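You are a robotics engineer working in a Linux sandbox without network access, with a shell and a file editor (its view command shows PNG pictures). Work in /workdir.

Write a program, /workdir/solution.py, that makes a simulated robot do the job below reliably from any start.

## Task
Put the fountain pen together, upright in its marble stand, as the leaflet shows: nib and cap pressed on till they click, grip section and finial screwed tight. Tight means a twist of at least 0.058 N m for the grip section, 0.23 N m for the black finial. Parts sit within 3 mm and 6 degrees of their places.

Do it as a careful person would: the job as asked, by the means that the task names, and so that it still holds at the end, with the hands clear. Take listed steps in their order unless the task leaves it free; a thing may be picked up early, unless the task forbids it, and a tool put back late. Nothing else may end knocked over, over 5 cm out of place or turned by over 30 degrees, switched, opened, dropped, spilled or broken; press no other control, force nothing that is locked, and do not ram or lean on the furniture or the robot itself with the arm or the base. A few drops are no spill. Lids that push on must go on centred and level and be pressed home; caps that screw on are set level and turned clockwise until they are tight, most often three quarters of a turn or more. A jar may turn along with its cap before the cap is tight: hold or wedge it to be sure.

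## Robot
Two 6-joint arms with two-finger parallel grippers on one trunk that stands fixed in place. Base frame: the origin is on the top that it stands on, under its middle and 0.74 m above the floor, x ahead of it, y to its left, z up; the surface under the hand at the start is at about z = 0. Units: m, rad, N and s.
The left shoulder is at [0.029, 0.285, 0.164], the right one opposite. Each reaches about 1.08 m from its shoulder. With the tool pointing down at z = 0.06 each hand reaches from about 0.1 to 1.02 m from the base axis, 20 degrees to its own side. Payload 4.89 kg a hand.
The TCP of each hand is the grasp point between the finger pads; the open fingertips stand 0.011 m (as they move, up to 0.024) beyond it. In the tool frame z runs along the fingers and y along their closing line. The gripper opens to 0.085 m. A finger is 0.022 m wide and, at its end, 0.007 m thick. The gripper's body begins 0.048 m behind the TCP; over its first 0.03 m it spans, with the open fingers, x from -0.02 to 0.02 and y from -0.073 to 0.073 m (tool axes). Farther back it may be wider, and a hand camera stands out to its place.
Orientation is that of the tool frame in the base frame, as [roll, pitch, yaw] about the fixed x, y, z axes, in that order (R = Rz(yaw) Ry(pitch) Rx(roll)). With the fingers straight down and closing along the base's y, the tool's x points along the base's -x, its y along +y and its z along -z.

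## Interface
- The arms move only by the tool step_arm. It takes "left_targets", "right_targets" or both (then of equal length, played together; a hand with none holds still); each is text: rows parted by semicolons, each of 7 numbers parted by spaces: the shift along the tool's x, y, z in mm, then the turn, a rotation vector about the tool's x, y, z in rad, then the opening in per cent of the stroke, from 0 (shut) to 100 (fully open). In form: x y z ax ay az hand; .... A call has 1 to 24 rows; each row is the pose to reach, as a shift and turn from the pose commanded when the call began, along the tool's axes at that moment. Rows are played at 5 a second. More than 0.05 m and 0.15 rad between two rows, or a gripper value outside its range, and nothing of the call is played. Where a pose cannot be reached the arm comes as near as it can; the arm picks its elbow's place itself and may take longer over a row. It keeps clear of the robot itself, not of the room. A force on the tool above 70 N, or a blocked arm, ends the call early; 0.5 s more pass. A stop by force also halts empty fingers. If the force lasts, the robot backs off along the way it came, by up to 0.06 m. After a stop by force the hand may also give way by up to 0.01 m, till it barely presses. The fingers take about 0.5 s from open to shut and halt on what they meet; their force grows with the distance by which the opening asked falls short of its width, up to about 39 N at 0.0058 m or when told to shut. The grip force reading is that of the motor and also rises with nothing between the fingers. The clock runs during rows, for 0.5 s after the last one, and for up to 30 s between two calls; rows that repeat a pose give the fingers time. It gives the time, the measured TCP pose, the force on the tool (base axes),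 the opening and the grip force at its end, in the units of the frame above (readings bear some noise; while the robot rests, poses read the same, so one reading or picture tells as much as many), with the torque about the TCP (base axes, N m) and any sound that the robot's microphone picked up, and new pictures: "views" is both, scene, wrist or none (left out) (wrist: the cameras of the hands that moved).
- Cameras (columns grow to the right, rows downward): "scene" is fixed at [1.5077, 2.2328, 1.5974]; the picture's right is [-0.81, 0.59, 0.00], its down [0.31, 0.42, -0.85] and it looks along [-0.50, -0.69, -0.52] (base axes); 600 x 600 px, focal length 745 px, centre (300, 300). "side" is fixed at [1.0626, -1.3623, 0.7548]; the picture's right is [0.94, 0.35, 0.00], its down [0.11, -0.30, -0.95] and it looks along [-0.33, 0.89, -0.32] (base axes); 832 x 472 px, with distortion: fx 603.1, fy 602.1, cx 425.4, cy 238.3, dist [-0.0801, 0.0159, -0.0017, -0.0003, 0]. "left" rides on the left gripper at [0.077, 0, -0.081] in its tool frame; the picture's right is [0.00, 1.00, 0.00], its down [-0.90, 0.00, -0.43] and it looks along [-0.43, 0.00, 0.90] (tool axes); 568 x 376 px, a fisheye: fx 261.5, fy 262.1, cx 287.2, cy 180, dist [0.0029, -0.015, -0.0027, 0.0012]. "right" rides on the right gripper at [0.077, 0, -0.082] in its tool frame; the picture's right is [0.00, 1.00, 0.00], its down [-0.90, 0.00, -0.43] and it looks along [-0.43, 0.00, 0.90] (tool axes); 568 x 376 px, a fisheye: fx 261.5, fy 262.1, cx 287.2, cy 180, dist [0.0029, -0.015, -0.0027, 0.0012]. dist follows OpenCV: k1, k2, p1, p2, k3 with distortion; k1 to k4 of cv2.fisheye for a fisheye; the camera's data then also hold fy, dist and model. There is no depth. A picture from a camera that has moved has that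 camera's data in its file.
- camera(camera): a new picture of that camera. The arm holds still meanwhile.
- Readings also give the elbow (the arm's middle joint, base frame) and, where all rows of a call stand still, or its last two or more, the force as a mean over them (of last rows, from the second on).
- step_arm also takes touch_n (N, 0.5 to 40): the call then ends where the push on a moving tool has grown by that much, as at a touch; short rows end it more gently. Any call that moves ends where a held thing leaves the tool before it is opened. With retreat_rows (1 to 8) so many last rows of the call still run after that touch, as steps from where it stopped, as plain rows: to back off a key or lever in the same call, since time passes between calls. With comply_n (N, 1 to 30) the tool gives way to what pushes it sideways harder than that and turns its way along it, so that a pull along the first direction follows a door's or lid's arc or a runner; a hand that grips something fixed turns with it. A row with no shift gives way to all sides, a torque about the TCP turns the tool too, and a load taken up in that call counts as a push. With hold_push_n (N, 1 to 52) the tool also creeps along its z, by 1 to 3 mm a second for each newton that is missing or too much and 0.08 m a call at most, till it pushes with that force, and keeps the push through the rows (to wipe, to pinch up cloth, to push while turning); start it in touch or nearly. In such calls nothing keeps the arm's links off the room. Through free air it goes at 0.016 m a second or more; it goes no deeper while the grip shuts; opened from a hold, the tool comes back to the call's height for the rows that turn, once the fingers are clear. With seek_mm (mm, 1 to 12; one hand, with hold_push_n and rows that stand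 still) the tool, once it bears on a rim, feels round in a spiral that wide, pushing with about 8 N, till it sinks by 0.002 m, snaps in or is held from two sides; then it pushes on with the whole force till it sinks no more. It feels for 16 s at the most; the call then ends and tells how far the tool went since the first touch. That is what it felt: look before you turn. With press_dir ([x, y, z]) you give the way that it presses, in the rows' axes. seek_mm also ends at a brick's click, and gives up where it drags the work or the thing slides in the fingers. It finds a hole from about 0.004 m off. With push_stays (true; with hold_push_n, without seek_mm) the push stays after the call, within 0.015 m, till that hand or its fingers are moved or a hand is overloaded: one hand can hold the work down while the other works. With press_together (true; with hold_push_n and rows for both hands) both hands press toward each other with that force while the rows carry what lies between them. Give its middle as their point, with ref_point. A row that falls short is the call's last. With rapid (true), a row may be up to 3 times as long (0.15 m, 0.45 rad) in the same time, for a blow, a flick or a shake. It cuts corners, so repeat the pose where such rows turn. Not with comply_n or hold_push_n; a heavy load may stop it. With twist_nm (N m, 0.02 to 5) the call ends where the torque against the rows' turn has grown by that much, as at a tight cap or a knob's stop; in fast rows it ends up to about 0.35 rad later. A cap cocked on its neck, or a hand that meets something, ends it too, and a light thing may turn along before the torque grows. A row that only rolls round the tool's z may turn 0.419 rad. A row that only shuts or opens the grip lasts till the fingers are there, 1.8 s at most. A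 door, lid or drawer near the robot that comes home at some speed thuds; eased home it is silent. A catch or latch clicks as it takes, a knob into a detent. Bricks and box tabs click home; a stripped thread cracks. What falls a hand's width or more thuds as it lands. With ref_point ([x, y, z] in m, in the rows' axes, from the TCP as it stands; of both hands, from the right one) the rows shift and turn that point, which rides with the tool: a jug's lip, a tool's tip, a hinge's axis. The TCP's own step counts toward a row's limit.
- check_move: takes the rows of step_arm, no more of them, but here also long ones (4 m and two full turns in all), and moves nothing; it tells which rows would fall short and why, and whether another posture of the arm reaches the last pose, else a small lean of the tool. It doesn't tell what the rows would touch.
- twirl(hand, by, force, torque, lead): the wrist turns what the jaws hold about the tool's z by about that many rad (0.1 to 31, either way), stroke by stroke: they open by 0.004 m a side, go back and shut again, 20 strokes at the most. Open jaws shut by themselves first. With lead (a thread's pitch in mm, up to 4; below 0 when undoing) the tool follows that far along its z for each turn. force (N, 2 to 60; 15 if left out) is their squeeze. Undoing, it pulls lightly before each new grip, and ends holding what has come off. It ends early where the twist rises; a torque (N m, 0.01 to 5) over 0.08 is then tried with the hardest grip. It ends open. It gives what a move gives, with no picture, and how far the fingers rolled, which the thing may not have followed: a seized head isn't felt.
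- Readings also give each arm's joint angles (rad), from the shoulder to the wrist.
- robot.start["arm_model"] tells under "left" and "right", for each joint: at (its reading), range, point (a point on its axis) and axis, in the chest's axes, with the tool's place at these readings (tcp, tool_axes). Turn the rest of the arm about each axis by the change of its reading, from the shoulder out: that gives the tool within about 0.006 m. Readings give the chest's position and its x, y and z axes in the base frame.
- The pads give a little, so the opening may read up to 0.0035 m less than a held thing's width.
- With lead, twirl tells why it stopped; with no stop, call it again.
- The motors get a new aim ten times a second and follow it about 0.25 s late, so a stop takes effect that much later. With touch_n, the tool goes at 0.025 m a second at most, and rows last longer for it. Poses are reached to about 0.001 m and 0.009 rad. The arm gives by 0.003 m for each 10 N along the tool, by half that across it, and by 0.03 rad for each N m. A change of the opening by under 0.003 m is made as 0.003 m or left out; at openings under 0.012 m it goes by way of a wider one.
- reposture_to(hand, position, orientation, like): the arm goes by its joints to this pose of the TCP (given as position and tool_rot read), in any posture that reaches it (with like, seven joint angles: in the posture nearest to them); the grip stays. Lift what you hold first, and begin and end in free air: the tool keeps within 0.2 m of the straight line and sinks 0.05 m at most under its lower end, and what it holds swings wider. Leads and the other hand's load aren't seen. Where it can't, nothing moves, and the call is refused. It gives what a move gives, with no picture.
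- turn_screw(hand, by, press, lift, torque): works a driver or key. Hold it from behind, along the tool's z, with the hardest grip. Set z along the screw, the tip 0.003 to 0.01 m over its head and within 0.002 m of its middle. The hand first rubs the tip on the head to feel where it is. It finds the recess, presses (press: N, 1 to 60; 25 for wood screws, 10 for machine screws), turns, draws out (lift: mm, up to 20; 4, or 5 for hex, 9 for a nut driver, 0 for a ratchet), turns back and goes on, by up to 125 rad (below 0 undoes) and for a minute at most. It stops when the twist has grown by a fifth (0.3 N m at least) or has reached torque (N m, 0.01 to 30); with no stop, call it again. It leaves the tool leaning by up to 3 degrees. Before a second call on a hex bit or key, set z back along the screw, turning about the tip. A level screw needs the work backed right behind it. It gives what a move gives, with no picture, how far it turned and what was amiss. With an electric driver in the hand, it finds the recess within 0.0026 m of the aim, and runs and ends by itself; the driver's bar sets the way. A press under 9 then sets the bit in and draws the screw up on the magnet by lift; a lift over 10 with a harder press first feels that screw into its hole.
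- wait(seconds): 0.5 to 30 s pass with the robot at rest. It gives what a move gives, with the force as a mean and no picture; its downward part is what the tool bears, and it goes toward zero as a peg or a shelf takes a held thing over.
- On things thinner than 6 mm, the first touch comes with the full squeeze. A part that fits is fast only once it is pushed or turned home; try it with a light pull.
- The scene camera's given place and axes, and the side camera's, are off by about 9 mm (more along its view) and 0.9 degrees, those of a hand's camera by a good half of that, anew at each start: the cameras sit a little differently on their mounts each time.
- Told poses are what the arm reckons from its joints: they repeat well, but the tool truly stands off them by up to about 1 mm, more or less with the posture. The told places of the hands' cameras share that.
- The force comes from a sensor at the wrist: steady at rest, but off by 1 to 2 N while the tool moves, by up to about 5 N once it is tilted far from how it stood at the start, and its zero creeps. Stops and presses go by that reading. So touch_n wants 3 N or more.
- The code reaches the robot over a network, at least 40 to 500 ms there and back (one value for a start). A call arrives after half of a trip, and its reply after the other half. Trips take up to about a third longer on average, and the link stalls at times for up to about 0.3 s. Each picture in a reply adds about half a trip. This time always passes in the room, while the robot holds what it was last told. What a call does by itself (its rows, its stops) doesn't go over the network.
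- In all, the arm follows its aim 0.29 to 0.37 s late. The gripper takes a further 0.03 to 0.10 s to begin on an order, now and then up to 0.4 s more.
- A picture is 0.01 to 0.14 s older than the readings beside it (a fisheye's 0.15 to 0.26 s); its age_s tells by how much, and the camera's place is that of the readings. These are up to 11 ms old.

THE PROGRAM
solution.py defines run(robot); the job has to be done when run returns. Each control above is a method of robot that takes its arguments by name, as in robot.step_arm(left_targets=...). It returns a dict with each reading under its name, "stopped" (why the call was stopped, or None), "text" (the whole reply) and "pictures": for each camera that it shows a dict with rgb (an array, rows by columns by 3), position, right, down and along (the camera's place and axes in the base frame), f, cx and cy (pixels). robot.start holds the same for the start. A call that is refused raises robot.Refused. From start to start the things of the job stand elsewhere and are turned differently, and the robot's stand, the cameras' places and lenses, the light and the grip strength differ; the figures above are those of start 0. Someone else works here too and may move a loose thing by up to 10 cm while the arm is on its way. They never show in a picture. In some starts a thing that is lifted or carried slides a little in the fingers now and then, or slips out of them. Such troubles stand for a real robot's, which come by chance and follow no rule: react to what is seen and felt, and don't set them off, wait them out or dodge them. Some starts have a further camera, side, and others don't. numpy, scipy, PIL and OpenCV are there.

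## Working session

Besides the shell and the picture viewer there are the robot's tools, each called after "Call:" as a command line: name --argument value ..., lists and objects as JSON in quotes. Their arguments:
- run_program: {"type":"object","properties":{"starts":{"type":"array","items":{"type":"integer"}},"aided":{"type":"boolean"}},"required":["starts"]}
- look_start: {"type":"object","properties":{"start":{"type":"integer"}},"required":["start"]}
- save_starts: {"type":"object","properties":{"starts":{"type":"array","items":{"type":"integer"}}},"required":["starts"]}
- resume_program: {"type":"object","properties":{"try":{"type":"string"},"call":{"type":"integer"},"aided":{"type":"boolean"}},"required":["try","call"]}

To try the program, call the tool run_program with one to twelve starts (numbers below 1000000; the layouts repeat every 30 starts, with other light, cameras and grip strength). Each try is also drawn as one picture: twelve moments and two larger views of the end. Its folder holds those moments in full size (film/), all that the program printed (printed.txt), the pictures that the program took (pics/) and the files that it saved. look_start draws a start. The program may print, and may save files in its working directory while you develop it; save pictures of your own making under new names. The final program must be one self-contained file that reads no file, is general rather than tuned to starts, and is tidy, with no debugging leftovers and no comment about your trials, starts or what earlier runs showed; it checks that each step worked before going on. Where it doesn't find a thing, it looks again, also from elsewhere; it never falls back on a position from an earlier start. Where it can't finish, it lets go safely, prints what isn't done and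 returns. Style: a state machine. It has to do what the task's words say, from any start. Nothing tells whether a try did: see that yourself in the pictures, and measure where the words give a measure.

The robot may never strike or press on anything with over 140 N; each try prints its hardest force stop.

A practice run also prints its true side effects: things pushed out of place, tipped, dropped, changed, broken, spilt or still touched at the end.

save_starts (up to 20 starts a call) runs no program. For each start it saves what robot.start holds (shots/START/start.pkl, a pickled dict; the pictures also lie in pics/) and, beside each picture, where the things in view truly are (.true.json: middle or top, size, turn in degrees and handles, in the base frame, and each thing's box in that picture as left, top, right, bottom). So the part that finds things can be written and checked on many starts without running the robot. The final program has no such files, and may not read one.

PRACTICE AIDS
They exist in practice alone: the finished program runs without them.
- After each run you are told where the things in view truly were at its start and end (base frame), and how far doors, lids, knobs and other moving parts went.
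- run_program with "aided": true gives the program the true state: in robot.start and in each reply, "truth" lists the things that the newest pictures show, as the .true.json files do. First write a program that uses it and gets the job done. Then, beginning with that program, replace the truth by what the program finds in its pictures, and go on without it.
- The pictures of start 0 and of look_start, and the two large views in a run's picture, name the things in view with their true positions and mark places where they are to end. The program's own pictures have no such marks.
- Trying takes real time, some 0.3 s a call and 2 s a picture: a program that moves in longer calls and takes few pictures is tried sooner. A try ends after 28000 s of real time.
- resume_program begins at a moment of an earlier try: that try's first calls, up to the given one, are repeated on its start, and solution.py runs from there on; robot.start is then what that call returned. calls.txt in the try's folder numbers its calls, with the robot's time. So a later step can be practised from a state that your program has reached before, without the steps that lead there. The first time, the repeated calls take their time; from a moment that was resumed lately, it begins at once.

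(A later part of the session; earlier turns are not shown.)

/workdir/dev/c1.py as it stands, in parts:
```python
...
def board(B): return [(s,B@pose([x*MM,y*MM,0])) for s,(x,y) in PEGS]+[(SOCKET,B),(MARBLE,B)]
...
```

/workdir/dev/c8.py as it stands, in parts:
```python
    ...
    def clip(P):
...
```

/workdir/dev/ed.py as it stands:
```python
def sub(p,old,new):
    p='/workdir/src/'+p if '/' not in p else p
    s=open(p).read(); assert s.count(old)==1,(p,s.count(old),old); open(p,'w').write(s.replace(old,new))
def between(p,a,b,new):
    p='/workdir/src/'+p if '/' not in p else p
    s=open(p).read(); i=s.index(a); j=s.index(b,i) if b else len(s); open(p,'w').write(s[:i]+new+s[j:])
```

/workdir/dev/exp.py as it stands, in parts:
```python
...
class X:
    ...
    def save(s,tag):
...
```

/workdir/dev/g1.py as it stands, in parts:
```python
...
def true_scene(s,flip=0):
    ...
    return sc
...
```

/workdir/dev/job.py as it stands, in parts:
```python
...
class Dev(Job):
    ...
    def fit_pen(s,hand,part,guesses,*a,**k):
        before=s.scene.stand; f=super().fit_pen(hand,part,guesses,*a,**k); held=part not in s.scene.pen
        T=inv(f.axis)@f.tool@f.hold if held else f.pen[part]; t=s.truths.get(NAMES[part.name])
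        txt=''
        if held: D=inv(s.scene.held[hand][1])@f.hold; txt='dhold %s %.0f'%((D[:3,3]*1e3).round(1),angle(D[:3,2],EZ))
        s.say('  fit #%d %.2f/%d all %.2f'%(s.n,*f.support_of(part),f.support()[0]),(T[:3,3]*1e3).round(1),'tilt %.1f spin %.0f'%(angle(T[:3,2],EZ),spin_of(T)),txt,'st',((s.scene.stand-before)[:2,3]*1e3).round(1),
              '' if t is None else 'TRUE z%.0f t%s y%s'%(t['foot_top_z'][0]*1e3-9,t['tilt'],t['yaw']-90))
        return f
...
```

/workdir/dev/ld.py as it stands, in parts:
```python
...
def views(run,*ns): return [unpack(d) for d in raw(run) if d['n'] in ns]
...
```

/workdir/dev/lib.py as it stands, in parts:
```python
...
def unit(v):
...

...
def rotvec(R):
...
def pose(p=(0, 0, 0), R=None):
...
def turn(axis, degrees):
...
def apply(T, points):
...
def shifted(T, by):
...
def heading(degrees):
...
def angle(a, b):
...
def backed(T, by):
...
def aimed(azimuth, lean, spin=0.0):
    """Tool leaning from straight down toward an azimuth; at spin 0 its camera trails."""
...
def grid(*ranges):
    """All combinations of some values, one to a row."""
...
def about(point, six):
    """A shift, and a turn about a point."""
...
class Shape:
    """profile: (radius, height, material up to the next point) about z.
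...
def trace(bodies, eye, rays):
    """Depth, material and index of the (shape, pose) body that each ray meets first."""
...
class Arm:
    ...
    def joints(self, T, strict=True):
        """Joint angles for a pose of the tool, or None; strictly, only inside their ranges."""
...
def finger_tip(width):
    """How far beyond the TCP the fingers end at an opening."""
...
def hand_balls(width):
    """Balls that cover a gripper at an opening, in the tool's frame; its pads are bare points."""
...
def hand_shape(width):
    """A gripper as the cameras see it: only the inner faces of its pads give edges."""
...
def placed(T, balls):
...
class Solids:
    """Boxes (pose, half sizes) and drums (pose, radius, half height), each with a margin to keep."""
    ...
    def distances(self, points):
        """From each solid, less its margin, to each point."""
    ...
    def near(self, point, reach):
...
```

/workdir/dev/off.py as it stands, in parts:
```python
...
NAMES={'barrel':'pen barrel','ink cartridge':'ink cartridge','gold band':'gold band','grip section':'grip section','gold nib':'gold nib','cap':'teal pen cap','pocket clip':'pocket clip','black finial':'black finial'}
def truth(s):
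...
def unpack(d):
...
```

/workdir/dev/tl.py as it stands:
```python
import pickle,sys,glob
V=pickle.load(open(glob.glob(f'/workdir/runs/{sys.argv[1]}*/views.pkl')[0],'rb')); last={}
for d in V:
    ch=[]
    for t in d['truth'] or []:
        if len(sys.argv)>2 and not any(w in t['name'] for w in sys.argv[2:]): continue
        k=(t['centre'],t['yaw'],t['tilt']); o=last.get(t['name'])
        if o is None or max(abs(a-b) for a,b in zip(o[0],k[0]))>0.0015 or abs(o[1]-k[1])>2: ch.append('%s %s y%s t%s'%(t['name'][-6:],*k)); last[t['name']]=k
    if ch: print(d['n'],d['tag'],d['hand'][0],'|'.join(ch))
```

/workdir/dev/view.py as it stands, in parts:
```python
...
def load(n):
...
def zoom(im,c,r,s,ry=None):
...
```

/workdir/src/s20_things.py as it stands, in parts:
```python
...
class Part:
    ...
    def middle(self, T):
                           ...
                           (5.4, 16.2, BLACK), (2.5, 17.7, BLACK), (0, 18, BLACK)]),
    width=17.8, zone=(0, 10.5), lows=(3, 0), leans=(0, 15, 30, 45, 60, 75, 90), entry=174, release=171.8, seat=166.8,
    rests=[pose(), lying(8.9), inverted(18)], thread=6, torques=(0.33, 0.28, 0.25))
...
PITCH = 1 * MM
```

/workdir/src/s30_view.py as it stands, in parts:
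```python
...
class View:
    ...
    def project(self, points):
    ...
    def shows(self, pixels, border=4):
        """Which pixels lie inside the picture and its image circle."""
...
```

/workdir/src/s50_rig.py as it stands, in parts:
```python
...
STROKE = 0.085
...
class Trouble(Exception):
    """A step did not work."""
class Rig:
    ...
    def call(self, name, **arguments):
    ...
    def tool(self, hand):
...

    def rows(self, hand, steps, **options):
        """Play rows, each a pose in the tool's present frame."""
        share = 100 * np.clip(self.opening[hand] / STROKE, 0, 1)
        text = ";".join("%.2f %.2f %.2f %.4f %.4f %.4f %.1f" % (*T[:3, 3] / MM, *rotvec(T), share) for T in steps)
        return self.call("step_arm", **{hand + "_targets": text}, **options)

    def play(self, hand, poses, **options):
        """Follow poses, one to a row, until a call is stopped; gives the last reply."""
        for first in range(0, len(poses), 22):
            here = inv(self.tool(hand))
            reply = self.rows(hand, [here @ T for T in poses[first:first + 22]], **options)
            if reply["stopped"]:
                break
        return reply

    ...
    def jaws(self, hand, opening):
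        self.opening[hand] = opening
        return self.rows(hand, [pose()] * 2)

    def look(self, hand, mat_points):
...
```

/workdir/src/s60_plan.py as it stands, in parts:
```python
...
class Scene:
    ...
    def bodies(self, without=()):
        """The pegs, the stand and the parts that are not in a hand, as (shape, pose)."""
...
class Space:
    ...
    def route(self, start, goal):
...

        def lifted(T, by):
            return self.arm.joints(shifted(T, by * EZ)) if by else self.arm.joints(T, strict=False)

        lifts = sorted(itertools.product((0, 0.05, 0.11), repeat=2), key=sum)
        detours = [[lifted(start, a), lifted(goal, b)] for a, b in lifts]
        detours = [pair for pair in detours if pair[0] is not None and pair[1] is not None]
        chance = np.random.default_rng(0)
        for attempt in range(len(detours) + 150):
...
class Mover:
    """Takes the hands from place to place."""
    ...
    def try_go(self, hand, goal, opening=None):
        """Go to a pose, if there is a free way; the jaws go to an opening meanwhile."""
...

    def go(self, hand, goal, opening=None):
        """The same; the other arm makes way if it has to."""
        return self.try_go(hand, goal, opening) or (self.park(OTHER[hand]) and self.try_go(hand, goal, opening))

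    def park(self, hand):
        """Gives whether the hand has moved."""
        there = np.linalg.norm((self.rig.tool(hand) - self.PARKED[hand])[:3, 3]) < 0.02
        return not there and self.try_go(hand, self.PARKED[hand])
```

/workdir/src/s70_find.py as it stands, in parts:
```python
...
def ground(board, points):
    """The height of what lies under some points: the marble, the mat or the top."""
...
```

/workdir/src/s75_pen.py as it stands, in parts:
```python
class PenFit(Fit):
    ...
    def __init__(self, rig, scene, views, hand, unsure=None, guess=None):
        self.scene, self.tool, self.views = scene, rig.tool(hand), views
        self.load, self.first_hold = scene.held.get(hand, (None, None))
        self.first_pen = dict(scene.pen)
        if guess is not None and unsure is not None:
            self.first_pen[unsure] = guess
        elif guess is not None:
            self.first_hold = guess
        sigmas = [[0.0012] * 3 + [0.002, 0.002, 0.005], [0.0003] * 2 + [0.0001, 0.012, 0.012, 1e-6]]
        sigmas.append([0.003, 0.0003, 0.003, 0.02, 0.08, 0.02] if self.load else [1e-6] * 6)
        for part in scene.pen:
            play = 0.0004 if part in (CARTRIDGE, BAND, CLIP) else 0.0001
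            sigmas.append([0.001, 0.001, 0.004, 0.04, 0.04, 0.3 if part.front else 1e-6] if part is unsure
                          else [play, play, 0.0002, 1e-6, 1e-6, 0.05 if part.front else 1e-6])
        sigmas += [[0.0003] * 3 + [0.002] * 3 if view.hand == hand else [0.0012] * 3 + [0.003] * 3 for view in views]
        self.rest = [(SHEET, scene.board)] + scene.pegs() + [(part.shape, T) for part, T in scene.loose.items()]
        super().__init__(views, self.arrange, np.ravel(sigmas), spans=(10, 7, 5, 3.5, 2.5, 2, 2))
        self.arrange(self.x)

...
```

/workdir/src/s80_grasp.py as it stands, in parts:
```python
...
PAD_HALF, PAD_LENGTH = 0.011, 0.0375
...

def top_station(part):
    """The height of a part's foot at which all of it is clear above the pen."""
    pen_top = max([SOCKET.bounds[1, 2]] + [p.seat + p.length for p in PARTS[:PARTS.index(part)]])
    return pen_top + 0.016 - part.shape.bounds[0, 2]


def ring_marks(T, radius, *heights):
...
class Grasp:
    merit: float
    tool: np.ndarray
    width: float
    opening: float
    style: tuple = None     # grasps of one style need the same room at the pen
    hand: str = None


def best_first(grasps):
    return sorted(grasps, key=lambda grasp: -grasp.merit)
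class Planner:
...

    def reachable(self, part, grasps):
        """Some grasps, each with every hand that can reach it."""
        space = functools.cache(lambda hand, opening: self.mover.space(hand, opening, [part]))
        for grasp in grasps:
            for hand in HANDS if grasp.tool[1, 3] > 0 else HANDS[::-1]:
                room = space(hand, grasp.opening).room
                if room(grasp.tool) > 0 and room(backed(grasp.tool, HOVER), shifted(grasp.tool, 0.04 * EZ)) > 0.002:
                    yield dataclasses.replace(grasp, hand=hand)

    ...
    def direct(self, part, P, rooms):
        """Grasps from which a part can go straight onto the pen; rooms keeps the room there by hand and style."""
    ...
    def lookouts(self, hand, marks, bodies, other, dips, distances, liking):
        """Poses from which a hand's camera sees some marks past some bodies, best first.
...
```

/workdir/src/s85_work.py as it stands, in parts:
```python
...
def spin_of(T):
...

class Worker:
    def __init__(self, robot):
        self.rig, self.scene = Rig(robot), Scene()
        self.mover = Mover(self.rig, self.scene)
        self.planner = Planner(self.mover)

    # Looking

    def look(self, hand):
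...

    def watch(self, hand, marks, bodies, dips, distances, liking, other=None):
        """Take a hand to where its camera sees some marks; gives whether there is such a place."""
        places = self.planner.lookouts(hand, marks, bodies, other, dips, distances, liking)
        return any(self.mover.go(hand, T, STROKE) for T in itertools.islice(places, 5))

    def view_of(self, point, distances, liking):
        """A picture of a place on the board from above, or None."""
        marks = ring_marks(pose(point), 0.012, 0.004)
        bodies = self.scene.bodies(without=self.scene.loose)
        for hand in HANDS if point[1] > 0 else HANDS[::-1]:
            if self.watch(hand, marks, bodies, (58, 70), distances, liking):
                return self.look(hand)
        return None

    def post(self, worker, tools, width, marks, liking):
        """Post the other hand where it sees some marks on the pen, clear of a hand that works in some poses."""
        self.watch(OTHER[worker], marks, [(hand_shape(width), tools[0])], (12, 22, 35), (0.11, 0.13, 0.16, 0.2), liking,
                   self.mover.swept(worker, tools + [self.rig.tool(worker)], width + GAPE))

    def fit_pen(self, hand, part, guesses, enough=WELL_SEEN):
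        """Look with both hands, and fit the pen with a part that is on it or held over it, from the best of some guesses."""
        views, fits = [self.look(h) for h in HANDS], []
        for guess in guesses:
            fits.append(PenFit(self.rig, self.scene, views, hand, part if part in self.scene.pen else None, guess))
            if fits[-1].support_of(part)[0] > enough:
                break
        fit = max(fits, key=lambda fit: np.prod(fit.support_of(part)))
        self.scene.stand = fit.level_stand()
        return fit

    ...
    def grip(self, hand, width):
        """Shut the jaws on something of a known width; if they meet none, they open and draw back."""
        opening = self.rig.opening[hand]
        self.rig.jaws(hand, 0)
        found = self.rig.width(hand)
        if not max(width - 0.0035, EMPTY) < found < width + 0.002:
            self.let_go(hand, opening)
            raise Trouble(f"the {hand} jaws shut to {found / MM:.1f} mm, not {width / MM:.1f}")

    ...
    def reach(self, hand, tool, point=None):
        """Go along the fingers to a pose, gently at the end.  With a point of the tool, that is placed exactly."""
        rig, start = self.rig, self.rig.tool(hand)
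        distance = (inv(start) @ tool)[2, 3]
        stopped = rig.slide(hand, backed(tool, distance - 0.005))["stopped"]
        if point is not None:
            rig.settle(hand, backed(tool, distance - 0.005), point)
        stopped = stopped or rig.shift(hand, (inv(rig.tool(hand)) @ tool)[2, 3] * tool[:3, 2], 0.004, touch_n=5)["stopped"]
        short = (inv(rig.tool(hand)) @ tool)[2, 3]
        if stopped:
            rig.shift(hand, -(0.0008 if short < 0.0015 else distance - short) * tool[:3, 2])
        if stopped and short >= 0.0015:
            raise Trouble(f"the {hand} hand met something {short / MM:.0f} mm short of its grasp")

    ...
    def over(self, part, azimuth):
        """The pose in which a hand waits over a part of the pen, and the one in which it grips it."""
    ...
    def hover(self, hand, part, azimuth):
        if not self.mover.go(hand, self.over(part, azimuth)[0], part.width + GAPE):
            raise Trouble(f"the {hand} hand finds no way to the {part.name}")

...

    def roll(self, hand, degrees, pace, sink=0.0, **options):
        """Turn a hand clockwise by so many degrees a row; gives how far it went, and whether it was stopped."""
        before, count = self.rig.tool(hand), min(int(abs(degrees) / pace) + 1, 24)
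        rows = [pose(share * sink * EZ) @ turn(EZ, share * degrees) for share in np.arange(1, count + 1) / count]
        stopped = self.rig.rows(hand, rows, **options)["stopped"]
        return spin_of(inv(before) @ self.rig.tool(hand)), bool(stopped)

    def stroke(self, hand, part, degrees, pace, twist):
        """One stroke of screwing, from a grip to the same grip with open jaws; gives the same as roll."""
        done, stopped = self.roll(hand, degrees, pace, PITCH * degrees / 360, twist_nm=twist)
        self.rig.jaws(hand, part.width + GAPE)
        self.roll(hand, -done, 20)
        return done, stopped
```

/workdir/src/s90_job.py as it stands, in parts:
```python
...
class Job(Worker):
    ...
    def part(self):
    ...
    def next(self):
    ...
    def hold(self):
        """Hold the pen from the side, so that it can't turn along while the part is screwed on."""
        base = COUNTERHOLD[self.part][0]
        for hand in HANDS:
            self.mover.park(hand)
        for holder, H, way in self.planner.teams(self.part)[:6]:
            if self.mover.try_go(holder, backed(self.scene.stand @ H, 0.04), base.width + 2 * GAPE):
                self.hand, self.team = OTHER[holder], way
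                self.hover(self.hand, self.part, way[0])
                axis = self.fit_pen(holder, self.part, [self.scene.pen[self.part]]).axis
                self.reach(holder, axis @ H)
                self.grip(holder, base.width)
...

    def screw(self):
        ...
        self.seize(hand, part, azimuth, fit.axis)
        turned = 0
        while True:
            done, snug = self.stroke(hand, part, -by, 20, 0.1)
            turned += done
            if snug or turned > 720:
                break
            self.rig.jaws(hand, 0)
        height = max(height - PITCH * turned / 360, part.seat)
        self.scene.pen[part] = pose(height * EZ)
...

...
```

```bash
cd /workdir/dev; cat g1.py; cat vdev.py | head -40; python tl.py 026 nib cap barrel clip | tail -22 | cut -c1-220; head -30 ../truth.txt | cut -c1-200
```

```text
from off import *
st=pickle.load(open('/workdir/shots/0/start.pkl','rb'))
class R: start=st
def true_pose(p,tr,flip=0):
    T=turn(EZ,tr['yaw']+(270 if p is CLIP else 90+flip))@(p.rests[1] if p is CLIP else p.rests[0]); m=p.middle(T)
    return shifted(T,[tr['centre'][0]-m[0],tr['centre'][1]-m[1],MAT_TOP])
def true_scene(s,flip=0):
    t=truth(s); sc=Scene(); c=t['marble pen stand']['centre']; sc.board=sc.stand=pose([c[0],c[1],MAT_TOP])
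    for p in PARTS: sc.loose[p]=sc.board@p.holder if p.holder is not None else true_pose(p,t[NAMES[p.name]],flip)
    return sc
if __name__=='__main__':
  import sys
  for s in map(int,sys.argv[2:]):
    sc=true_scene(s,int(sys.argv[1])); rig=Rig(R); pl=Planner(Mover(rig,sc)); out=[]; t0=time.time()
    for p in PARTS:
        rooms={}; P=sc.loose[p]
        G=best_first(itertools.islice(pl.direct(p,P,rooms),12))
        if G: o='%.1f%s%d/%d%s'%(G[0].merit,G[0].hand[0],G[0].style[0],G[0].style[1],'t' if G[0].opening-p.width<0.006 else '')
        else:
            o='NONE'
            for g in itertools.islice(pl.reachable(p,pl.pinches(p,P)),4):
                Q=next(pl.resting_places(g.hand,p,inv(g.tool)@P,P,rooms),None); o='NOSPOT'
                if Q is not None: o='RELAY%s%.1f w%.0f'%(g.hand[0],g.merit,g.width*1e3); break
        out.append(p.name[-4:]+':'+o)
        del sc.loose[p]; sc.pen[p]=pose(p.seat*EZ)
    print(s,' '.join(out[3:]),'%.0fs'%(time.time()-t0), [o for o in out[:3] if '0/0' not in o[8:] or 't' in o[5:]],flush=True)
import build; build.write_lib()
from lib import *
from view import *
np.set_printoptions(precision=4, suppress=True, linewidth=170)
def tool_of(r,h): return pose(r[h+'_position'],Rotation.from_euler('xyz',r[h+'_tool_rot']).as_matrix())
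def mkview(l,tint=None):
    r=l['read']; v=View(l['pic'],l['cam'],{h:tool_of(r,h) for h in HANDS},{h:r[h+'_grip_width'] for h in HANDS}); v.tint=v.balance(tint); v.tag=l['tag']; return v
def draw(v,cam,fitted,rest=(),c=None,r=None,s=2,span=2,g=0.8,ry=None):
    kept,v.T=v.T,cam
    o,loc,pix,n,i,ou=expected_edges(v,list(fitted)+list(rest),len(fitted))
    if c is None: c=v.size/2; r=c[0]; ry=c[1]
    elif len(c)==3: c=v.project(np.array(c))
    ry=ry or r
    im=gam(zoom(v.rgb.astype(np.uint8),c,r,s,ry),g)
    if len(o):
        f,cl=seek_edges(v,pix,n,i,ou,span)
        for p,q,k in zip(pix,pix+f[:,None]*n,cl):
            P=(p-c+[r,ry])*s; Q=(q-c+[r,ry])*s
            cv2.circle(im,tuple((P*16).astype(int)),10,(255,0,0) if k>0 else (255,0,255),-1,cv2.LINE_AA,4)
            if k>0: cv2.line(im,tuple((P*16).astype(int)),tuple((Q*16).astype(int)),(0,255,0),1,cv2.LINE_AA,4)
    v.T=kept
    return im
class ShapeFit(Fit):
    """Fit whose shapes may depend on x."""
    def match(self, span):
        super().match(span)
        self.par=[]
        for (cam,fitted,_),(owner,local,_,_) in zip(self.model(self.x),self.edges):
            d={}
            for b in np.unique(owner):
                sh=fitted[b][0]; P=local[owner==b]; n=len(P)
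                best=np.full(n,np.inf); seg=np.zeros(n,int); fr=np.zeros(n); box=np.full(n,-1); rel=np.zeros((n,3))
                q=np.c_[np.hypot(P[:,0],P[:,1]),P[:,2]]
                for j in range(len(sh.rz)-1):
                    a,e=sh.rz[j],sh.rz[j+1]-sh.rz[j]; t=np.clip((q-a)@e/(e@e),0,1); dd=np.linalg.norm(q-a-t[:,None]*e,axis=1)
                    m=dd<best; best[m]=dd[m]; seg[m]=j; fr[m]=t[m]
                for j in range(len(sh.low)):
                    t=(P-sh.low[j])/(sh.high[j]-sh.low[j]); m=(best>1e-7)&(box<0)&((t>-1e-6)&(t<1+1e-6)).all(1)&((np.abs(np.abs(t-.5)-.5)<1e-6).sum(1)>=2)
                    box[m]=j; rel[m]=t[m]
                d[b]=(seg,fr,np.arctan2(P[:,1],P[:,0]),box,rel)
2  SURVEY l barrel [0.595, -0.12, 0.053] y90.0 t0|t clip [0.532, -0.096, 0.018] y49.0 t91|ld nib [0.428, 0.156, 0.014] y37.0 t90|en cap [0.525, 0.235, 0.019] y142.0 t90
36 rrel ALIGN l barrel [0.504, 0.0, 0.117] y90.0 t0
40 rrel ALIGN l barrel [0.504, 0.0, 0.106] y90.0 t0
49 rrel VERIFY l barrel [0.505, 0.0, 0.075] y90.0 t0
285 nib FIND l ld nib [0.442, 0.099, 0.014] y50.0 t90
304 nib ALIGN l ld nib [0.506, 0.001, 0.17] y65.0 t1
308 nib ALIGN l ld nib [0.506, 0.0, 0.161] y65.0 t1
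320 nib VERIFY l ld nib [0.505, 0.0, 0.147] y69.0 t0
356 nib FACE l barrel [0.505, 0.0, 0.075] y107.0 t0|ld nib [0.505, 0.0, 0.146] y85.0 t0
370 nib FACE l barrel [0.505, -0.001, 0.075] y114.0 t0|ld nib [0.505, -0.001, 0.146] y91.0 t0
384 nib FACE l barrel [0.505, -0.001, 0.075] y110.0 t0|ld nib [0.505, -0.001, 0.146] y88.0 t0
417 cap ALIGN l en cap [0.505, -0.001, 0.218] y-122.0 t0
421 cap ALIGN l en cap [0.505, -0.002, 0.18] y-122.0 t1
430 cap VERIFY l en cap [0.505, 0.0, 0.146] y-122.0 t0
463 clip ALIGN l t clip [0.509, 0.0, 0.223] y98.0 t1
467 clip ALIGN l t clip [0.508, 0.001, 0.17] y99.0 t2
476 clip VERIFY l t clip [0.507, 0.0, 0.154] y102.0 t0
497 clip FACE l t clip [0.507, 0.0, 0.154] y90.0 t0
531 nial VERIFY l barrel [0.505, 0.0, 0.075] y114.0 t0|t clip [0.507, 0.0, 0.154] y82.0 t0
654 nial FACE l barrel [0.505, 0.0, 0.075] y121.0 t0|t clip [0.507, 0.0, 0.154] y89.0 t0|en cap [0.505, 0.0, 0.145] y-113.0 t0
--- 0 ['scene', 'right', 'left', 'side'] [0.5334, 0.1745, 0.3074] [0.6387, -0.3226, 0.316] [-0.0001, 0.0001, 0.164]
   black finial           [0.622, 0.122, 0.018] [0.018, 0.018, 0.018] -46.0 0 [0.009, 0.027] {}
   fountain pen board     [0.515, 0.0, 0.03] [0.76, 0.36, 0.059] 90.0 0 [0.0, 0.059] {}
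   fountain pen leaflet   [0.239, 0.0, 0.133] [0.42, 0.193, 0.265] 90.0 0 [0.0, 0.265] {}
   gold band              [0.495, -0.12, 0.024] [0.02, 0.02, 0.006] 90.0 0 [0.021, 0.027] {}
   gold nib               [0.428, 0.156, 0.014] [0.01, 0.01, 0.039] 37.0 90 [0.008, 0.02] {}
   grip section           [0.581, 0.011, 0.016] [0.016, 0.016, 0.028] 90.0 91 [0.007, 0.026] {}
   ink cartridge          [0.595, -0.2, 0.05] [0.007, 0.007, 0.073] 90.0 0 [0.013, 0.086] {}
   marble pen stand       [0.505, 0.0, 0.035] [0.1, 0.08, 0.052] 90.0 0 [0.009, 0.061] {}
   pen barrel             [0.595, -0.12, 0.053] [0.016, 0.016, 0.079] 90.0 0 [0.013, 0.092] {}
   pocket clip            [0.532, -0.096, 0.018] [0.02, 0.023, 0.045] 49.0 91 [0.003, 0.033] {}
   teal pen cap           [0.525, 0.235, 0.019] [0.02, 0.02, 0.076] 142.0 90 [0.006, 0.032] {}
--- 1 ['scene', 'right', 'left', 'side'] [0.553, 0.1002, 0.2928] [0.5449, -0.2837, 0.261] [-0.0, 0.0001, 0.1643]
   black finial           [0.604, 0.177, 0.018] [0.018, 0.018, 0.018] 54.0 0 [0.009, 0.027] {}
   fountain pen board     [0.515, -0.05, 0.03] [0.76, 0.36, 0.059] 90.0 0 [0.0, 0.059] {}
   fountain pen leaflet   [0.239, -0.05, 0.133] [0.42, 0.193, 0.265] 90.0 0 [0.0, 0.265] {}
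   gold band              [0.495, -0.17, 0.024] [0.02, 0.02, 0.006] 90.0 0 [0.021, 0.027] {}
   gold nib               [0.578, -0.104, 0.014] [0.01, 0.01, 0.039] -60.0 90 [0.008, 0.02] {}
   grip section           [0.635, -0.06, 0.016] [0.016, 0.016, 0.028] 74.0 91 [0.007, 0.026] {}
   ink cartridge          [0.595, -0.25, 0.05] [0.007, 0.007, 0.073] 90.0 0 [0.013, 0.086] {}
   marble pen stand       [0.505, -0.05, 0.035] [0.1, 0.08, 0.052] 90.0 0 [0.009, 0.061] {}
   pen barrel             [0.595, -0.17, 0.053] [0.016, 0.016, 0.079] 90.0 0 [0.013, 0.092] {}
   pocket clip            [0.424, -0.186, 0.018] [0.02, 0.023, 0.045] 99.0 91 [0.003, 0.033] {}
   teal pen cap           [0.428, -0.007, 0.019] [0.02, 0.02, 0.076] 127.0 90 [0.005, 0.033] {}
--- 2 ['scene', 'right', 'left', 'side'] [0.5815, 0.2624, 0.3225] [0.6189, -0.3453, 0.2697] [-0.0, 0.0, 0.1639]
   black finial           [0.453, 0.105, 0.018] [0.018, 0.018, 0.018] -90.0 0 [0.009, 0.027] {}
   fountain pen board     [0.465, 0.0, 0.03] [0.76, 0.36, 0.059] 90.0 0 [0.0, 0.059] {}
   gold band              [0.445, -0.12, 0.024] [0.02, 0.02, 0.006] 90.0 0 [0.021, 0.027] {}
   gold nib               [0.356, 0.203, 0.014] [0.01, 0.01, 0.039] -41.0 90 [0.008, 0.02] {}
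   grip section           [0.532, 0.005, 0.016] [0.016, 0.016, 0.028] -11.0 91 [0.007, 0.026] {}
```

```bash
cd /workdir/dev; cat > p2.py <<'E'
import pickle,glob
V=pickle.load(open(glob.glob('/workdir/runs/026*/views.pkl')[0],'rb'))
for d in V:
    if d['n']>395: print(d['n'],d['tag'],d['hand'][0],' '.join('%s %s'%(t['name'][-4:],t['yaw']) for t in d['truth'] or [] if any(w in t['name'] for w in('clip','nib','barrel','cap','grip'))))
E
python p2.py | awk 'NR%2==1'; cat > p3.py <<'E'
from g1 import *
import matplotlib
E
python -c "import matplotlib" ; ls ../shots/21/pics ../shots/29/pics
```

```text
401 nib FACE l rrel 112.0 clip 49.0 tion 95.0  nib 90.0  cap 142.0
404 cap FIND l rrel 112.0 clip 49.0 tion 95.0  nib 90.0  cap 142.0
409 cap PICK l rrel 112.0 clip 49.0 tion 95.0  nib 90.0  cap 142.0
418 cap ALIGN r rrel 112.0 clip 49.0 tion 95.0  nib 90.0  cap -122.0
422 cap ALIGN r rrel 112.0 clip 49.0 tion 95.0  nib 90.0  cap -122.0
431 cap VERIFY r rrel 112.0 clip 49.0 tion 95.0  cap -122.0
434 cap PRESS r rrel 112.0 clip 49.0 tion 95.0  cap -122.0
452 clip FIND r rrel 112.0 clip 49.0 tion 95.0  cap -122.0
463 clip ALIGN l rrel 112.0 clip 98.0 tion 95.0  cap -122.0
467 clip ALIGN l rrel 112.0 clip 99.0 tion 95.0  cap -122.0
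476 clip VERIFY l rrel 112.0 clip 102.0 tion 95.0  cap -122.0
480 clip FACE l rrel 112.0 clip 102.0 tion 95.0  cap -122.0
497 clip FACE l rrel 112.0 clip 90.0 tion 95.0  cap -122.0
501 nial FIND l rrel 112.0 clip 90.0 tion 95.0  cap -122.0
507 nial PICK r rrel 112.0 clip 90.0 tion 95.0  cap -122.0
516 nial ALIGN r rrel 112.0 clip 90.0 tion 95.0  cap -122.0
520 nial ALIGN r rrel 112.0 clip 90.0 tion 95.0  cap -122.0
532 nial VERIFY r rrel 114.0 clip 82.0 tion 96.0  cap -121.0
540 nial HOLD r rrel 114.0 clip 82.0 tion 96.0  cap -121.0
545 nial SCREW r rrel 114.0 clip 83.0 tion 96.0  cap -121.0
577 nial SCREW r rrel 114.0 clip 84.0 tion 97.0  cap -120.0
607 nial SCREW r rrel 115.0 clip 84.0 tion 97.0  cap -120.0
641 nial FACE r rrel 114.0 clip 83.0 tion 97.0  cap -120.0
655 nial FACE r rrel 121.0 clip 89.0 tion 104.0  cap -113.0
../shots/21/pics:
000_left.json
000_left.png
000_left.true.json
000_right.json
000_right.png
000_right.true.json
000_scene.json
000_scene.png
000_scene.true.json
000_side.json
000_side.png
000_side.true.json

../shots/29/pics:
000_left.json
000_left.png
000_left.true.json
000_right.json
000_right.png
000_right.true.json
000_scene.json
000_scene.png
000_scene.true.json
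000_side.json
000_side.png
000_side.true.jsonTraceback (most recent call last):
  File "<string>", line 1, in <module>
    import matplotlib
ModuleNotFoundError: No module named 'matplotlib'
```

```bash
cd /workdir/dev; cat > p3.py <<'E'
from g1 import *
import sys
ims=[]
for s,p in ((21,CLIP),(29,NIB),(4,CLIP),(25,CLIP),(13,FINIAL),(26,FINIAL)):
    sc=true_scene(s); c=p.middle(sc.loose[p]); t=truth(s)[NAMES[p.name]]; print(s,t['centre'],t['yaw'],t['tilt'],t['foot_top_z'],(c-sc.board[:3,3]).round(3))
    g=grid(np.linspace(-.07,.07,350),np.linspace(-.07,.07,350),[0.]); P=c*[1,1,0]+g*[-1,-1,0]; eye=c+5*EZ
    d,m,o=trace(sc.bodies()+[(SHEET,sc.board)],eye,unit(P-eye))
    im=(np.clip(COLOURS[m]*140,0,255)*np.where(m==VOID,0.4,1)[:,None]).reshape(350,350,3).astype(np.uint8).copy()
    cv2.putText(im,str(s),(5,25),0,0.8,(255,0,0),2); ims.append(im)
from PIL import Image
Image.fromarray(np.vstack([np.hstack(ims[:3]),np.hstack(ims[3:])])).save('../tmp/a.png')
E
python p3.py
```

```text
21 [0.391, 0.003, 0.018] 102.0 91 [0.003, 0.033] [-0.064  0.003  0.009]
29 [0.498, 0.232, 0.014] 63.0 90 [0.008, 0.02] [-0.007  0.132  0.005]
4 [0.681, -0.101, 0.008] 96.0 54 [-0.017, 0.032] [ 0.176 -0.151  0.009]
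25 [0.634, -0.019, 0.008] -76.0 82 [-0.01, 0.026] [ 0.179 -0.069  0.009]
13 [0.613, 0.214, 0.02] -78.0 16 [0.008, 0.032] [0.108 0.114 0.009]
26 [0.556, 0.266, 0.02] 46.0 17 [0.009, 0.032] [0.101 0.216 0.009]
```

View /workdir/tmp/a.png

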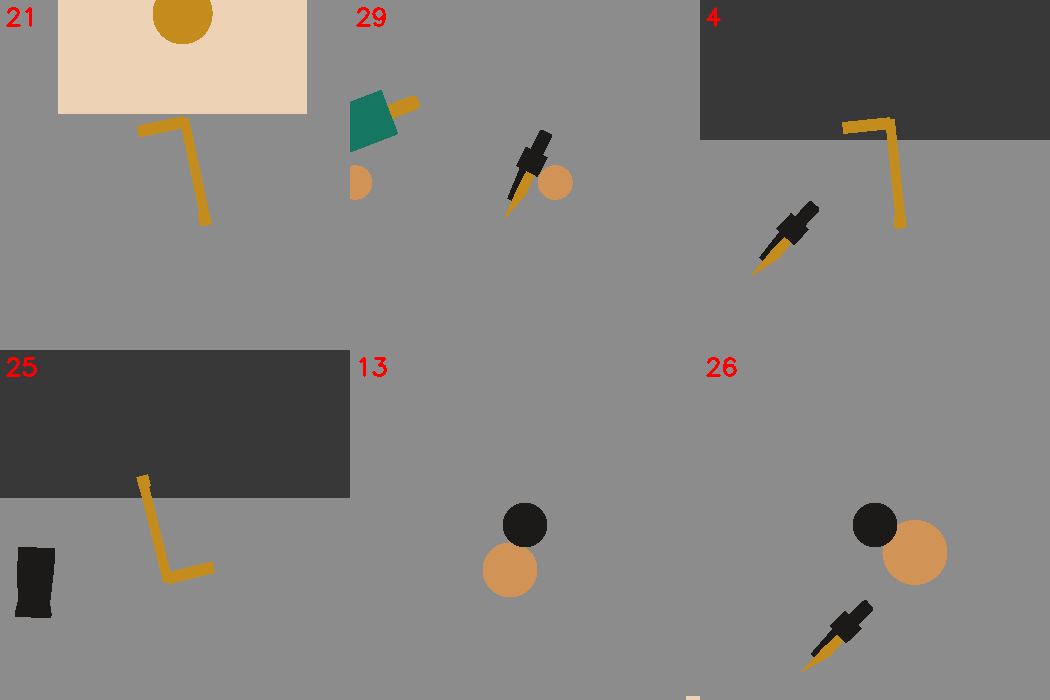

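```bash
cd /workdir; ls runs; grep -l "start4\|start25" dev/*.py; ls runs/*start4 runs/*start25 2>/dev/null | head -30; cat dev/g5.py | head -30
```

```text
003_start4
004_start0
005_start0
006_start20
007_start0
008_start0
008_start20
009_start13
009_start19
009_start21
009_start25
009_start4
009_start8
010_start0
011_start0
012_start0
013_start0
014_start0
015_start0
016_start0
017_start0
018_start0
019_start0
020_start0
021_start0
022_start0
023_start0
024_start0
025_start0
026_start0
runs/003_start4:
pics

runs/009_start25:
calls.txt
film
film.png
pics
printed.txt
solution.py
views.pkl

runs/009_start4:
calls.txt
film
film.png
pics
printed.txt
solution.py
views.pkl
from g1 import *
import collections
sc=true_scene(0); rig=Rig(R); pl=Planner(Mover(rig,sc)); part=NIB
for p in PARTS[:PARTS.index(part)]: sc.place[p]=sc.on_axis(p.seat); sc.pen.append(p)
P=pose([0.428+0.6*0.0195,0.156-0.8*0.0195,0.009+0.0048],axes([-0.6022,0.7975,0],[-0.79,-0.6,0]))
print('  grips',collections.Counter(g.style for g in pl.grips(part,P,(45,55,65,90))))
for g in pl.grasps(part,P,(45,55,65,90)):
    hold=inv(g.tool)@P
    print('   ',g.hand,g.style,'%.2f'%(1e3*sc.solids(without=[part]).room(placed(sc.on_axis(part.release)@inv(hold),hand_balls(part.width)))),len(pl.spins(g.hand,part,hold)))
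```

```bash
cd /workdir/dev; cat > p4.py <<'E'
from off import *
ims=[]
for s in (4,25):
    V=[unpack(d) for d in pickle.load(open(f'/workdir/runs/009_start{s}/views.pkl','rb'))]
    c=np.array(truth(s)['pocket clip']['centre'])
    V=[v for v in V if v.shows(v.project(c),25)]
    V=sorted(V,key=lambda v:np.linalg.norm(v.T[:3,3]-c))[:4]
    row=[]
    for v in V:
        print(s,(v.T[:3,3]-c).round(2))
        row.append(gam(zoom(v.rgb.astype(np.uint8),v.project(c),40,4,40),0.8))
    ims.append(np.hstack(row+[row[0]*0]*(4-len(row))))
from PIL import Image
Image.fromarray(np.vstack(ims)).save('../tmp/a.png')
E
python p4.py
```

```text
4 [-0.19  0.05  0.2 ]
4 [-0.16  0.07  0.23]
4 [-0.15 -0.13  0.23]
4 [-0.08  0.26  0.21]
25 [-0.08 -0.04  0.21]
25 [-0.19 -0.03  0.2 ]
25 [-0.16 -0.02  0.23]
25 [-0.08  0.17  0.21]
```

View /workdir/tmp/a.png

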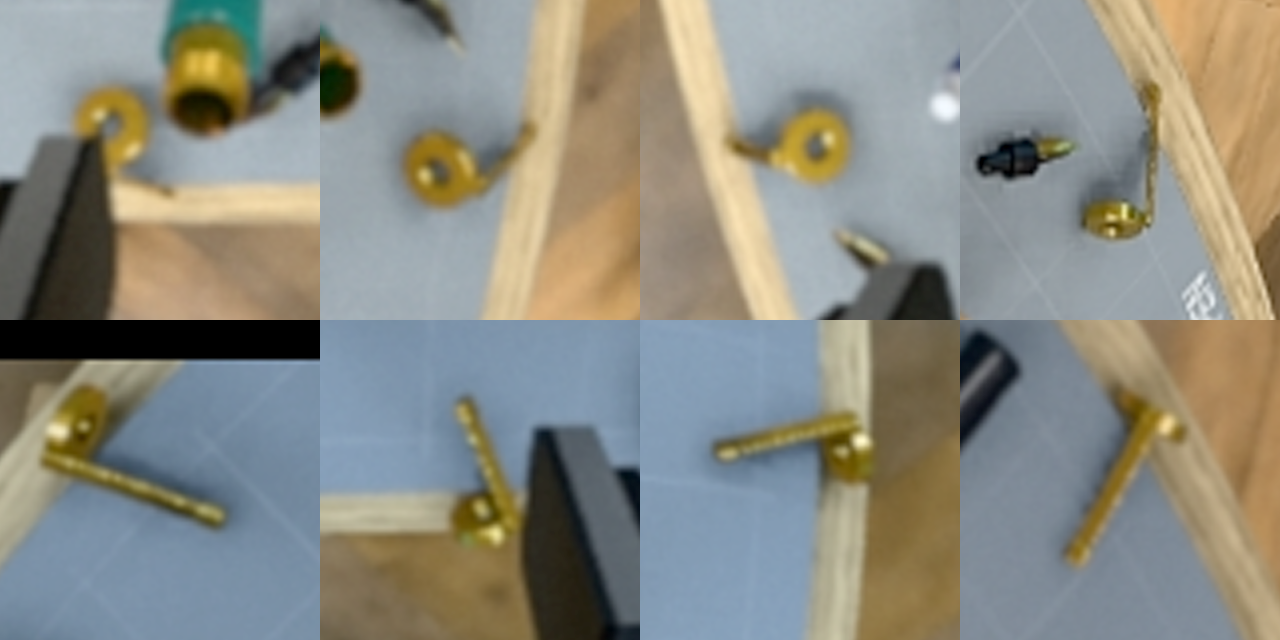

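```bash
cd /workdir; cat > tmp/e.py <<'E'
exec(open('dev/ed.py').read())
# per-row openings
between('s50_rig.py','    def rows(self','    def play(self','''    def rows(self, hand, steps, openings=None, **options):
        """Play rows, each a pose in the tool's present frame; the jaws stay as they are, or take an opening in each."""
        openings = openings or [self.opening[hand]] * len(steps)
        self.opening[hand] = openings[-1]
        text = ";".join("%.2f %.2f %.2f %.4f %.4f %.4f %.1f" % (*T[:3, 3] / MM, *rotvec(T), 100 * min(opening / STROKE, 1))
                        for T, opening in zip(steps, openings))
        return self.call("step_arm", **{hand + "_targets": text}, **options)

''')
sub('s50_rig.py','''        self.opening[hand] = opening
        return self.rows(hand, [pose()] * 2)
''','''        return self.rows(hand, [pose()] * 2, [opening] * 2)
''')
# routes
sub('s60_plan.py','''        def lifted(T, by):
            return self.arm.joints(shifted(T, by * EZ)) if by else self.arm.joints(T, strict=False)

        lifts = sorted(itertools.product((0, 0.05, 0.11), repeat=2), key=sum)
        detours = [[lifted(start, a), lifted(goal, b)] for a, b in lifts]
        detours = [pair for pair in detours if pair[0] is not None and pair[1] is not None]
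''','''        def exits(T, q):
            """(rank, joint angles) at a pose, and at poses drawn up and back from it."""
            drawn = [self.arm.joints(shifted(backed(T, back), up * EZ)) for back, up in ((0, 0.05), (0, 0.11), (0.08, 0.05), (0.1, 0.17))]
            return [(rank, q) for rank, q in enumerate([q] + drawn) if q is not None]

        pairs = itertools.product(exits(start, ends[0]), exits(goal, ends[1]))
        detours = [(a[1], b[1]) for a, b in sorted(pairs, key=lambda pair: pair[0][0] + pair[1][0])]
''')
between('s60_plan.py','    def go(self','    def park(self','''    def go(self, hand, goal, opening=None):
        """The same; the other arm makes way if it has to, and if it is idle."""
        other = OTHER[hand]
        return self.try_go(hand, goal, opening) or (self.rig.opening[other] > 0 and self.park(other) and self.try_go(hand, goal, opening))

''')
# worker
between('s85_work.py','    def watch(self','    def fit_pen(self','''    def view_of(self, point, distances, liking):
        """A picture of a place on the board from above, or None."""
        marks = ring_marks(pose(point), 0.012, 0.004)
        bodies = self.scene.bodies(without=self.scene.loose)
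        for hand in HANDS if point[1] > 0 else HANDS[::-1]:
            places = self.planner.lookouts(hand, marks, bodies, None, (58, 70), distances, liking)
            if any(self.mover.go(hand, T, STROKE) for T in itertools.islice(places, 5)):
                return self.look(hand)
        return None

    def post(self, worker, tools, width, marks, liking):
        """Post the other hand where it sees some marks on the pen, clear of a hand that works in some poses."""
        hand, swept = OTHER[worker], self.mover.swept(worker, tools + [self.rig.tool(worker)], width + GAPE)
        places = self.planner.lookouts(hand, marks, [(hand_shape(width), tools[0])], swept, (12, 22, 35), (0.11, 0.13, 0.16, 0.2), liking)
        if not any(self.mover.try_go(hand, T, STROKE) for T in itertools.islice(places, 12)):
            self.mover.park(hand)

''')
sub('s85_work.py','''        distance = (inv(start) @ tool)[2, 3]
''','''        *aside, distance = (inv(start) @ tool)[:3, 3]
        if np.hypot(*aside) > 0.015 or distance > 0.1:
            raise Trouble(f"the {hand} hand is not in line with its grasp")
''')
between('s85_work.py','    def roll(self',None,'''    def roll(self, hand, degrees, pace, sink=0.0, **options):
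        """Turn a hand clockwise by so many degrees a row; gives how far it went, and whether it was stopped."""
        before = self.rig.tool(hand)
        stopped = self.rig.rows(hand, rolling(degrees, pace, sink), **options)["stopped"]
        return spin_of(inv(before) @ self.rig.tool(hand)), bool(stopped)

    def stroke(self, hand, part, degrees, pace, twist):
        """One stroke of screwing, from a grip to a new one; gives the same as roll."""
        done, stopped = self.roll(hand, degrees, pace, PITCH * degrees / 360, twist_nm=twist)
        back = rolling(-done, 23)
        rows = [pose()] + back + back[-1:] * 3
        self.rig.rows(hand, rows, [part.width + GAPE] * (len(rows) - 1) + [0])
        return done, stopped
''')
sub('s85_work.py','''class Worker:''','''def rolling(degrees, pace, sink=0.0):
    count = min(int(abs(degrees) / pace) + 1, 24)
    return [pose(share * sink * EZ) @ turn(EZ, share * degrees) for share in np.arange(1, count + 1) / count]


class Worker:''')
sub('s85_work.py','''        if not self.mover.go(hand, self.over(part, azimuth)[0], part.width + GAPE):''','''        if not self.mover.go(hand, self.over(part, azimuth)[0], part.width + GAPE):''')
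# job
sub('s90_job.py','''        turned = 0
        while True:
            done, snug = self.stroke(hand, part, -by, 20, 0.1)
            turned += done
            if snug or turned > 720:
                break
            self.rig.jaws(hand, 0)
''','''        turned, snug = 0, False
        while turned < 720 and not snug:
            done, snug = self.stroke(hand, part, -by, 22, 0.1)
            turned += done
''')
sub('s90_job.py','''            self.rig.jaws(hand, 0)
            tight =''','''            tight =''')
sub('s90_job.py','''            if self.mover.try_go(holder, backed(self.scene.stand @ H, 0.04), base.width + 2 * GAPE):
                self.hand, self.team = OTHER[holder], way
                self.hover(self.hand, self.part, way[0])
''','''            self.hand, self.team = OTHER[holder], way
            if (self.mover.go(holder, backed(self.scene.stand @ H, 0.04), base.width + 2 * GAPE)
                    and self.mover.try_go(self.hand, self.over(self.part, way[0])[0], self.part.width + GAPE)):
''')
sub('s20_things.py','release=171.8','release=172.4')
sub('s75_pen.py','[0.003, 0.0003, 0.003, 0.02, 0.08, 0.02]','[0.003, 0.0003, 0.003, 0.015, 0.015 + self.load.length, 0.015]')
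E
python tmp/e.py; sed -n 1,30p src/s75_pen.py | grep -n "sigmas.append"
```

```text
19:        sigmas.append([0.003, 0.0003, 0.003, 0.015, 0.015 + self.load.length, 0.015] if self.load else [1e-6] * 6)
22:            sigmas.append([0.001, 0.001, 0.004, 0.04, 0.04, 0.3 if part.front else 1e-6] if part is unsure
```

```bash
cd /workdir; cat > tmp/e.py <<'E'
exec(open('dev/ed.py').read())
sub('s75_pen.py','0.015, 0.015 + self.load.length, 0.015]','0.015, 0.06, 0.015]')
# shoving
sub('s80_grasp.py','''def top_station(part):''','''FINGERTIPS = Solids([(pose((finger_tip(0) - PAD_LENGTH / 2) * EZ), (PAD_HALF, 0.0075, PAD_LENGTH / 2), 0.0)])


def yielded(skin, tool, things):
    """The least move on the level that frees some points from shut fingers and from fixed things; None if they jam."""
    into, move, radius = inv(tool), pose(), np.linalg.norm(skin.std(0))

    def room(points):
        return np.minimum(FINGERTIPS.distances(apply(into, points))[0], things.distances(points).min(0) + MM)

    for _ in range(12):
        points = apply(move, skin)
        rooms = room(points)
        point, depth = points[rooms.argmin()], -rooms.min()
        if depth < 0.2 * MM:
            return move
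        normal = (room(point + 1e-5 * np.array([EX, EY])) + depth) / 1e-5
        if normal @ normal < 0.3:
            break
        lever = np.cross(point - points.mean(0), [*normal, 0])[2] / radius
        move = about(points.mean(0), np.r_[normal, 0, 0, 0, lever / radius] * depth / (normal @ normal + lever ** 2)) @ move
    return None


def top_station(part):''')
sub('s80_grasp.py','''    def reachable(self''','''    def shoves(self, part, P):
        """The ways in which shut fingers can push a part out into the open."""
        scene, jaws, skin = self.scene, hand_balls(0), apply(P, part.skin[::3])
        things, solids = Solids.of(scene.bodies([part])), scene.solids([part]).near(P[:3, 3], 0.2)
        own, middle = Solids.of([(part.shape, P)]), skin.mean(0)
        floor = ground(scene.board, skin).max()

        def openness(points):
            inside = (MAT_BOX[1] - np.abs(apply(inv(scene.board @ MAT_BOX[0]), points)))[:, :2].min()
            return min(things.distances(points).min(), inside - 0.01, 0.03)

        found, before = [], openness(skin)
        for azimuth, spin, (toward, lean), aside in itertools.product(
                range(0, 360, 20), (0, 90), ((0, 0), (0, 20), (90, 20), (-90, 20)), np.arange(-0.021, 0.022, 0.007)):
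            way, tool = heading(azimuth), aimed(azimuth + toward, lean, spin - toward)
            tips = apply(tool, jaws[jaws[:, 3] == 0, :3])
            tool = shifted(tool, (middle - finger_tip(0) * tool[:3, 2] + aside * np.cross(EZ, way)) * [1, 1, 0]
                           + (floor + 0.0015 - tips[:, 2].min()) * EZ)
            track = [shifted(tool, along * way) for along in np.arange(-0.06, 0.1, 0.0025)]
            first = next((i for i, T in enumerate(track[:30]) if FINGERTIPS.distances(apply(inv(T), skin)).min() < 0.003), 0) - 1
            descent = np.vstack([placed(backed(track[first], by), jaws) for by in (0, 0.012, 0.03)])
            if first < 0 or min(solids.room(descent), own.room(descent)) < 1.4 * MM:
                continue
            move, best = pose(), None
            for T in track[first:first + 24]:
                step = yielded(apply(move, skin), T, things)
                if step is None or solids.room(placed(T, jaws)) < 1.4 * MM:
                    break
                move, travel = step @ move, (T - track[first])[:3, 3]
                gain = openness(apply(move, skin)) - before
                merit = gain / 0.01 - np.linalg.norm(rotvec(move)) / 2 - np.linalg.norm(travel) / 0.1 - lean / 100
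                if gain > 0.002 and (best is None or merit > best.merit):
                    best = Grasp(merit, track[first], 0.0, 0.0, travel=travel, outcome=move @ P)
            found += [best, dataclasses.replace(best, tool=best.tool @ turn(EZ, 180))] if best else []
        return best_first(found)

    def reachable(self''')
sub('s80_grasp.py','''    hand: str = None
''','''    hand: str = None
    travel: np.ndarray = None   # of a shove, and
    outcome: np.ndarray = None  # the pose in which it should leave the part
''')
E
python tmp/e.py; cd dev; cat > p5.py <<'E'
from g1 import *
import time
ims=[]
def top(sc,c,extra=()):
    g=grid(np.linspace(-.09,.09,300),np.linspace(-.09,.09,300),[0.]); P=c*[1,1,0]+g*[-1,-1,0]; eye=c+5*EZ
    d,m,o=trace(list(extra)+sc.bodies()+[(SHEET,sc.board)],eye,unit(P-eye))
    return (np.clip(COLOURS[m]*140,0,255)*np.where(m==VOID,0.4,1)[:,None]).reshape(300,300,3).astype(np.uint8).copy()
tip=Shape(boxes=[(-11,11,-7.5,7.5,finger_tip(0)/MM-20,finger_tip(0)/MM,BLUE)])
for s,p,flip in ((21,CLIP,0),(29,NIB,0),(29,NIB,180)):
    sc=true_scene(s,flip); rig=Rig(R); pl=Planner(Mover(rig,sc))
    for q in PARTS[:PARTS.index(p)]: del sc.loose[q]; sc.pen[q]=pose(q.seat*EZ)
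    P=sc.loose[p]; c=p.middle(P); t=time.time(); S=pl.shoves(p,P); print(s,len(S),'%.1fs'%(time.time()-t)); row=[]
    for g in list(itertools.islice(pl.reachable(p,S),16))[::4]:
        sc.loose[p]=g.outcome; D=best_first(itertools.islice(pl.direct(p,g.outcome,{}),3)); sc.loose[p]=P
        print('  %.2f'%g.merit,g.hand,(g.travel*1e3).round(),'lean %.0f'%angle(g.tool[:3,2],-EZ),[round(d.merit,1) for d in D])
        row.append(top(sc,c,[(p.shape,g.outcome),(tip,g.tool),(tip,shifted(g.tool,g.travel))]))
    ims.append(np.hstack(row))
from PIL import Image
Image.fromarray(np.vstack(ims)).save('../tmp/a.png')
E
python p5.py
```

```text
21 0 2.7sTraceback (most recent call last):
  File "/workdir/dev/p5.py", line 17, in <module>
    ims.append(np.hstack(row))
               ~~~~~~~~~^^^^^
    return _nx.concatenate(arrs, 1, dtype=dtype, casting=casting)
           ~~~~~~~~~~~~~~~^^^^^^^^^^^^^^^^^^^^^^^^^^^^^^^^^^^^^^^
ValueError: need at least one array to concatenate
```

```bash
cd /workdir; cat > tmp/e.py <<'E'
exec(open('dev/ed.py').read())
sub('s80_grasp.py','''        floor = ground(scene.board, skin).max()
''','''        floor = ground(scene.board, middle)
''')
E
python tmp/e.py; cd dev; python p5.py 2>&1 | tail -20
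```

```text
21 0 2.8s
Traceback (most recent call last):
  File "/workdir/dev/p5.py", line 17, in <module>
    ims.append(np.hstack(row))
               ~~~~~~~~~^^^^^
ValueError: need at least one array to concatenate
```

```bash
cd /workdir/dev; cat > p6.py <<'E'
from g1 import *
s,p=21,CLIP
sc=true_scene(s,0); rig=Rig(R); pl=Planner(Mover(rig,sc)); P=sc.loose[p]
things=Solids.of(sc.bodies([p])); skin=apply(P,p.skin[::3]); print(len(skin),things.distances(skin).min(1).round(4), skin.min(0),skin.max(0))
tool=shifted(aimed(90,0,0),skin.mean(0)*[1,1,0]+(0.0105+finger_tip(0))*EZ)
for a in np.arange(-0.03,0,0.0025):
    T=shifted(tool,a*EY); m=yielded(skin,T,things); print(round(a,4),FINGERTIPS.distances(apply(inv(T),skin)).min().round(4),None if m is None else (m[:2,3],rotvec(m)))
E
python p6.py
```

```text
210 [0.0009 0.161  0.2264 0.1131 0.1135 0.1165 0.1886 0.1961 0.1005 0.1111 0.1781 0.1824 0.1577 0.1638 0.2131 0.2193 0.0298 0.1694 0.1693 0.1808 0.1848 0.2345 0.2422 0.2439
 0.1124 0.1436 0.1369 0.1305 0.1259 0.1247 0.2311 0.2316 0.234  0.2395 0.2441 0.25   0.2406 0.0941 0.1582 0.1689 0.2016 0.2016 0.2027 0.2052 0.2081] [ 0.3705 -0.0118  0.0085] [0.4146 0.0183 0.0281]
-0.03 0.0092 (array([0., 0.]), array([0., 0., 0.]))
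-0.0275 0.0067 (array([0., 0.]), array([0., 0., 0.]))
-0.025 0.0043 (array([0., 0.]), array([0., 0., 0.]))
-0.0225 0.0019 (array([0., 0.]), array([0., 0., 0.]))
-0.02 0.0003 (array([0., 0.]), array([0., 0., 0.]))
-0.0175 -0.0018 None
-0.015 -0.0025 None
-0.0125 -0.0025 None
-0.01 -0.0025 None
-0.0075 -0.0025 None
-0.005 -0.0025 None
-0.0025 -0.0028 None
```

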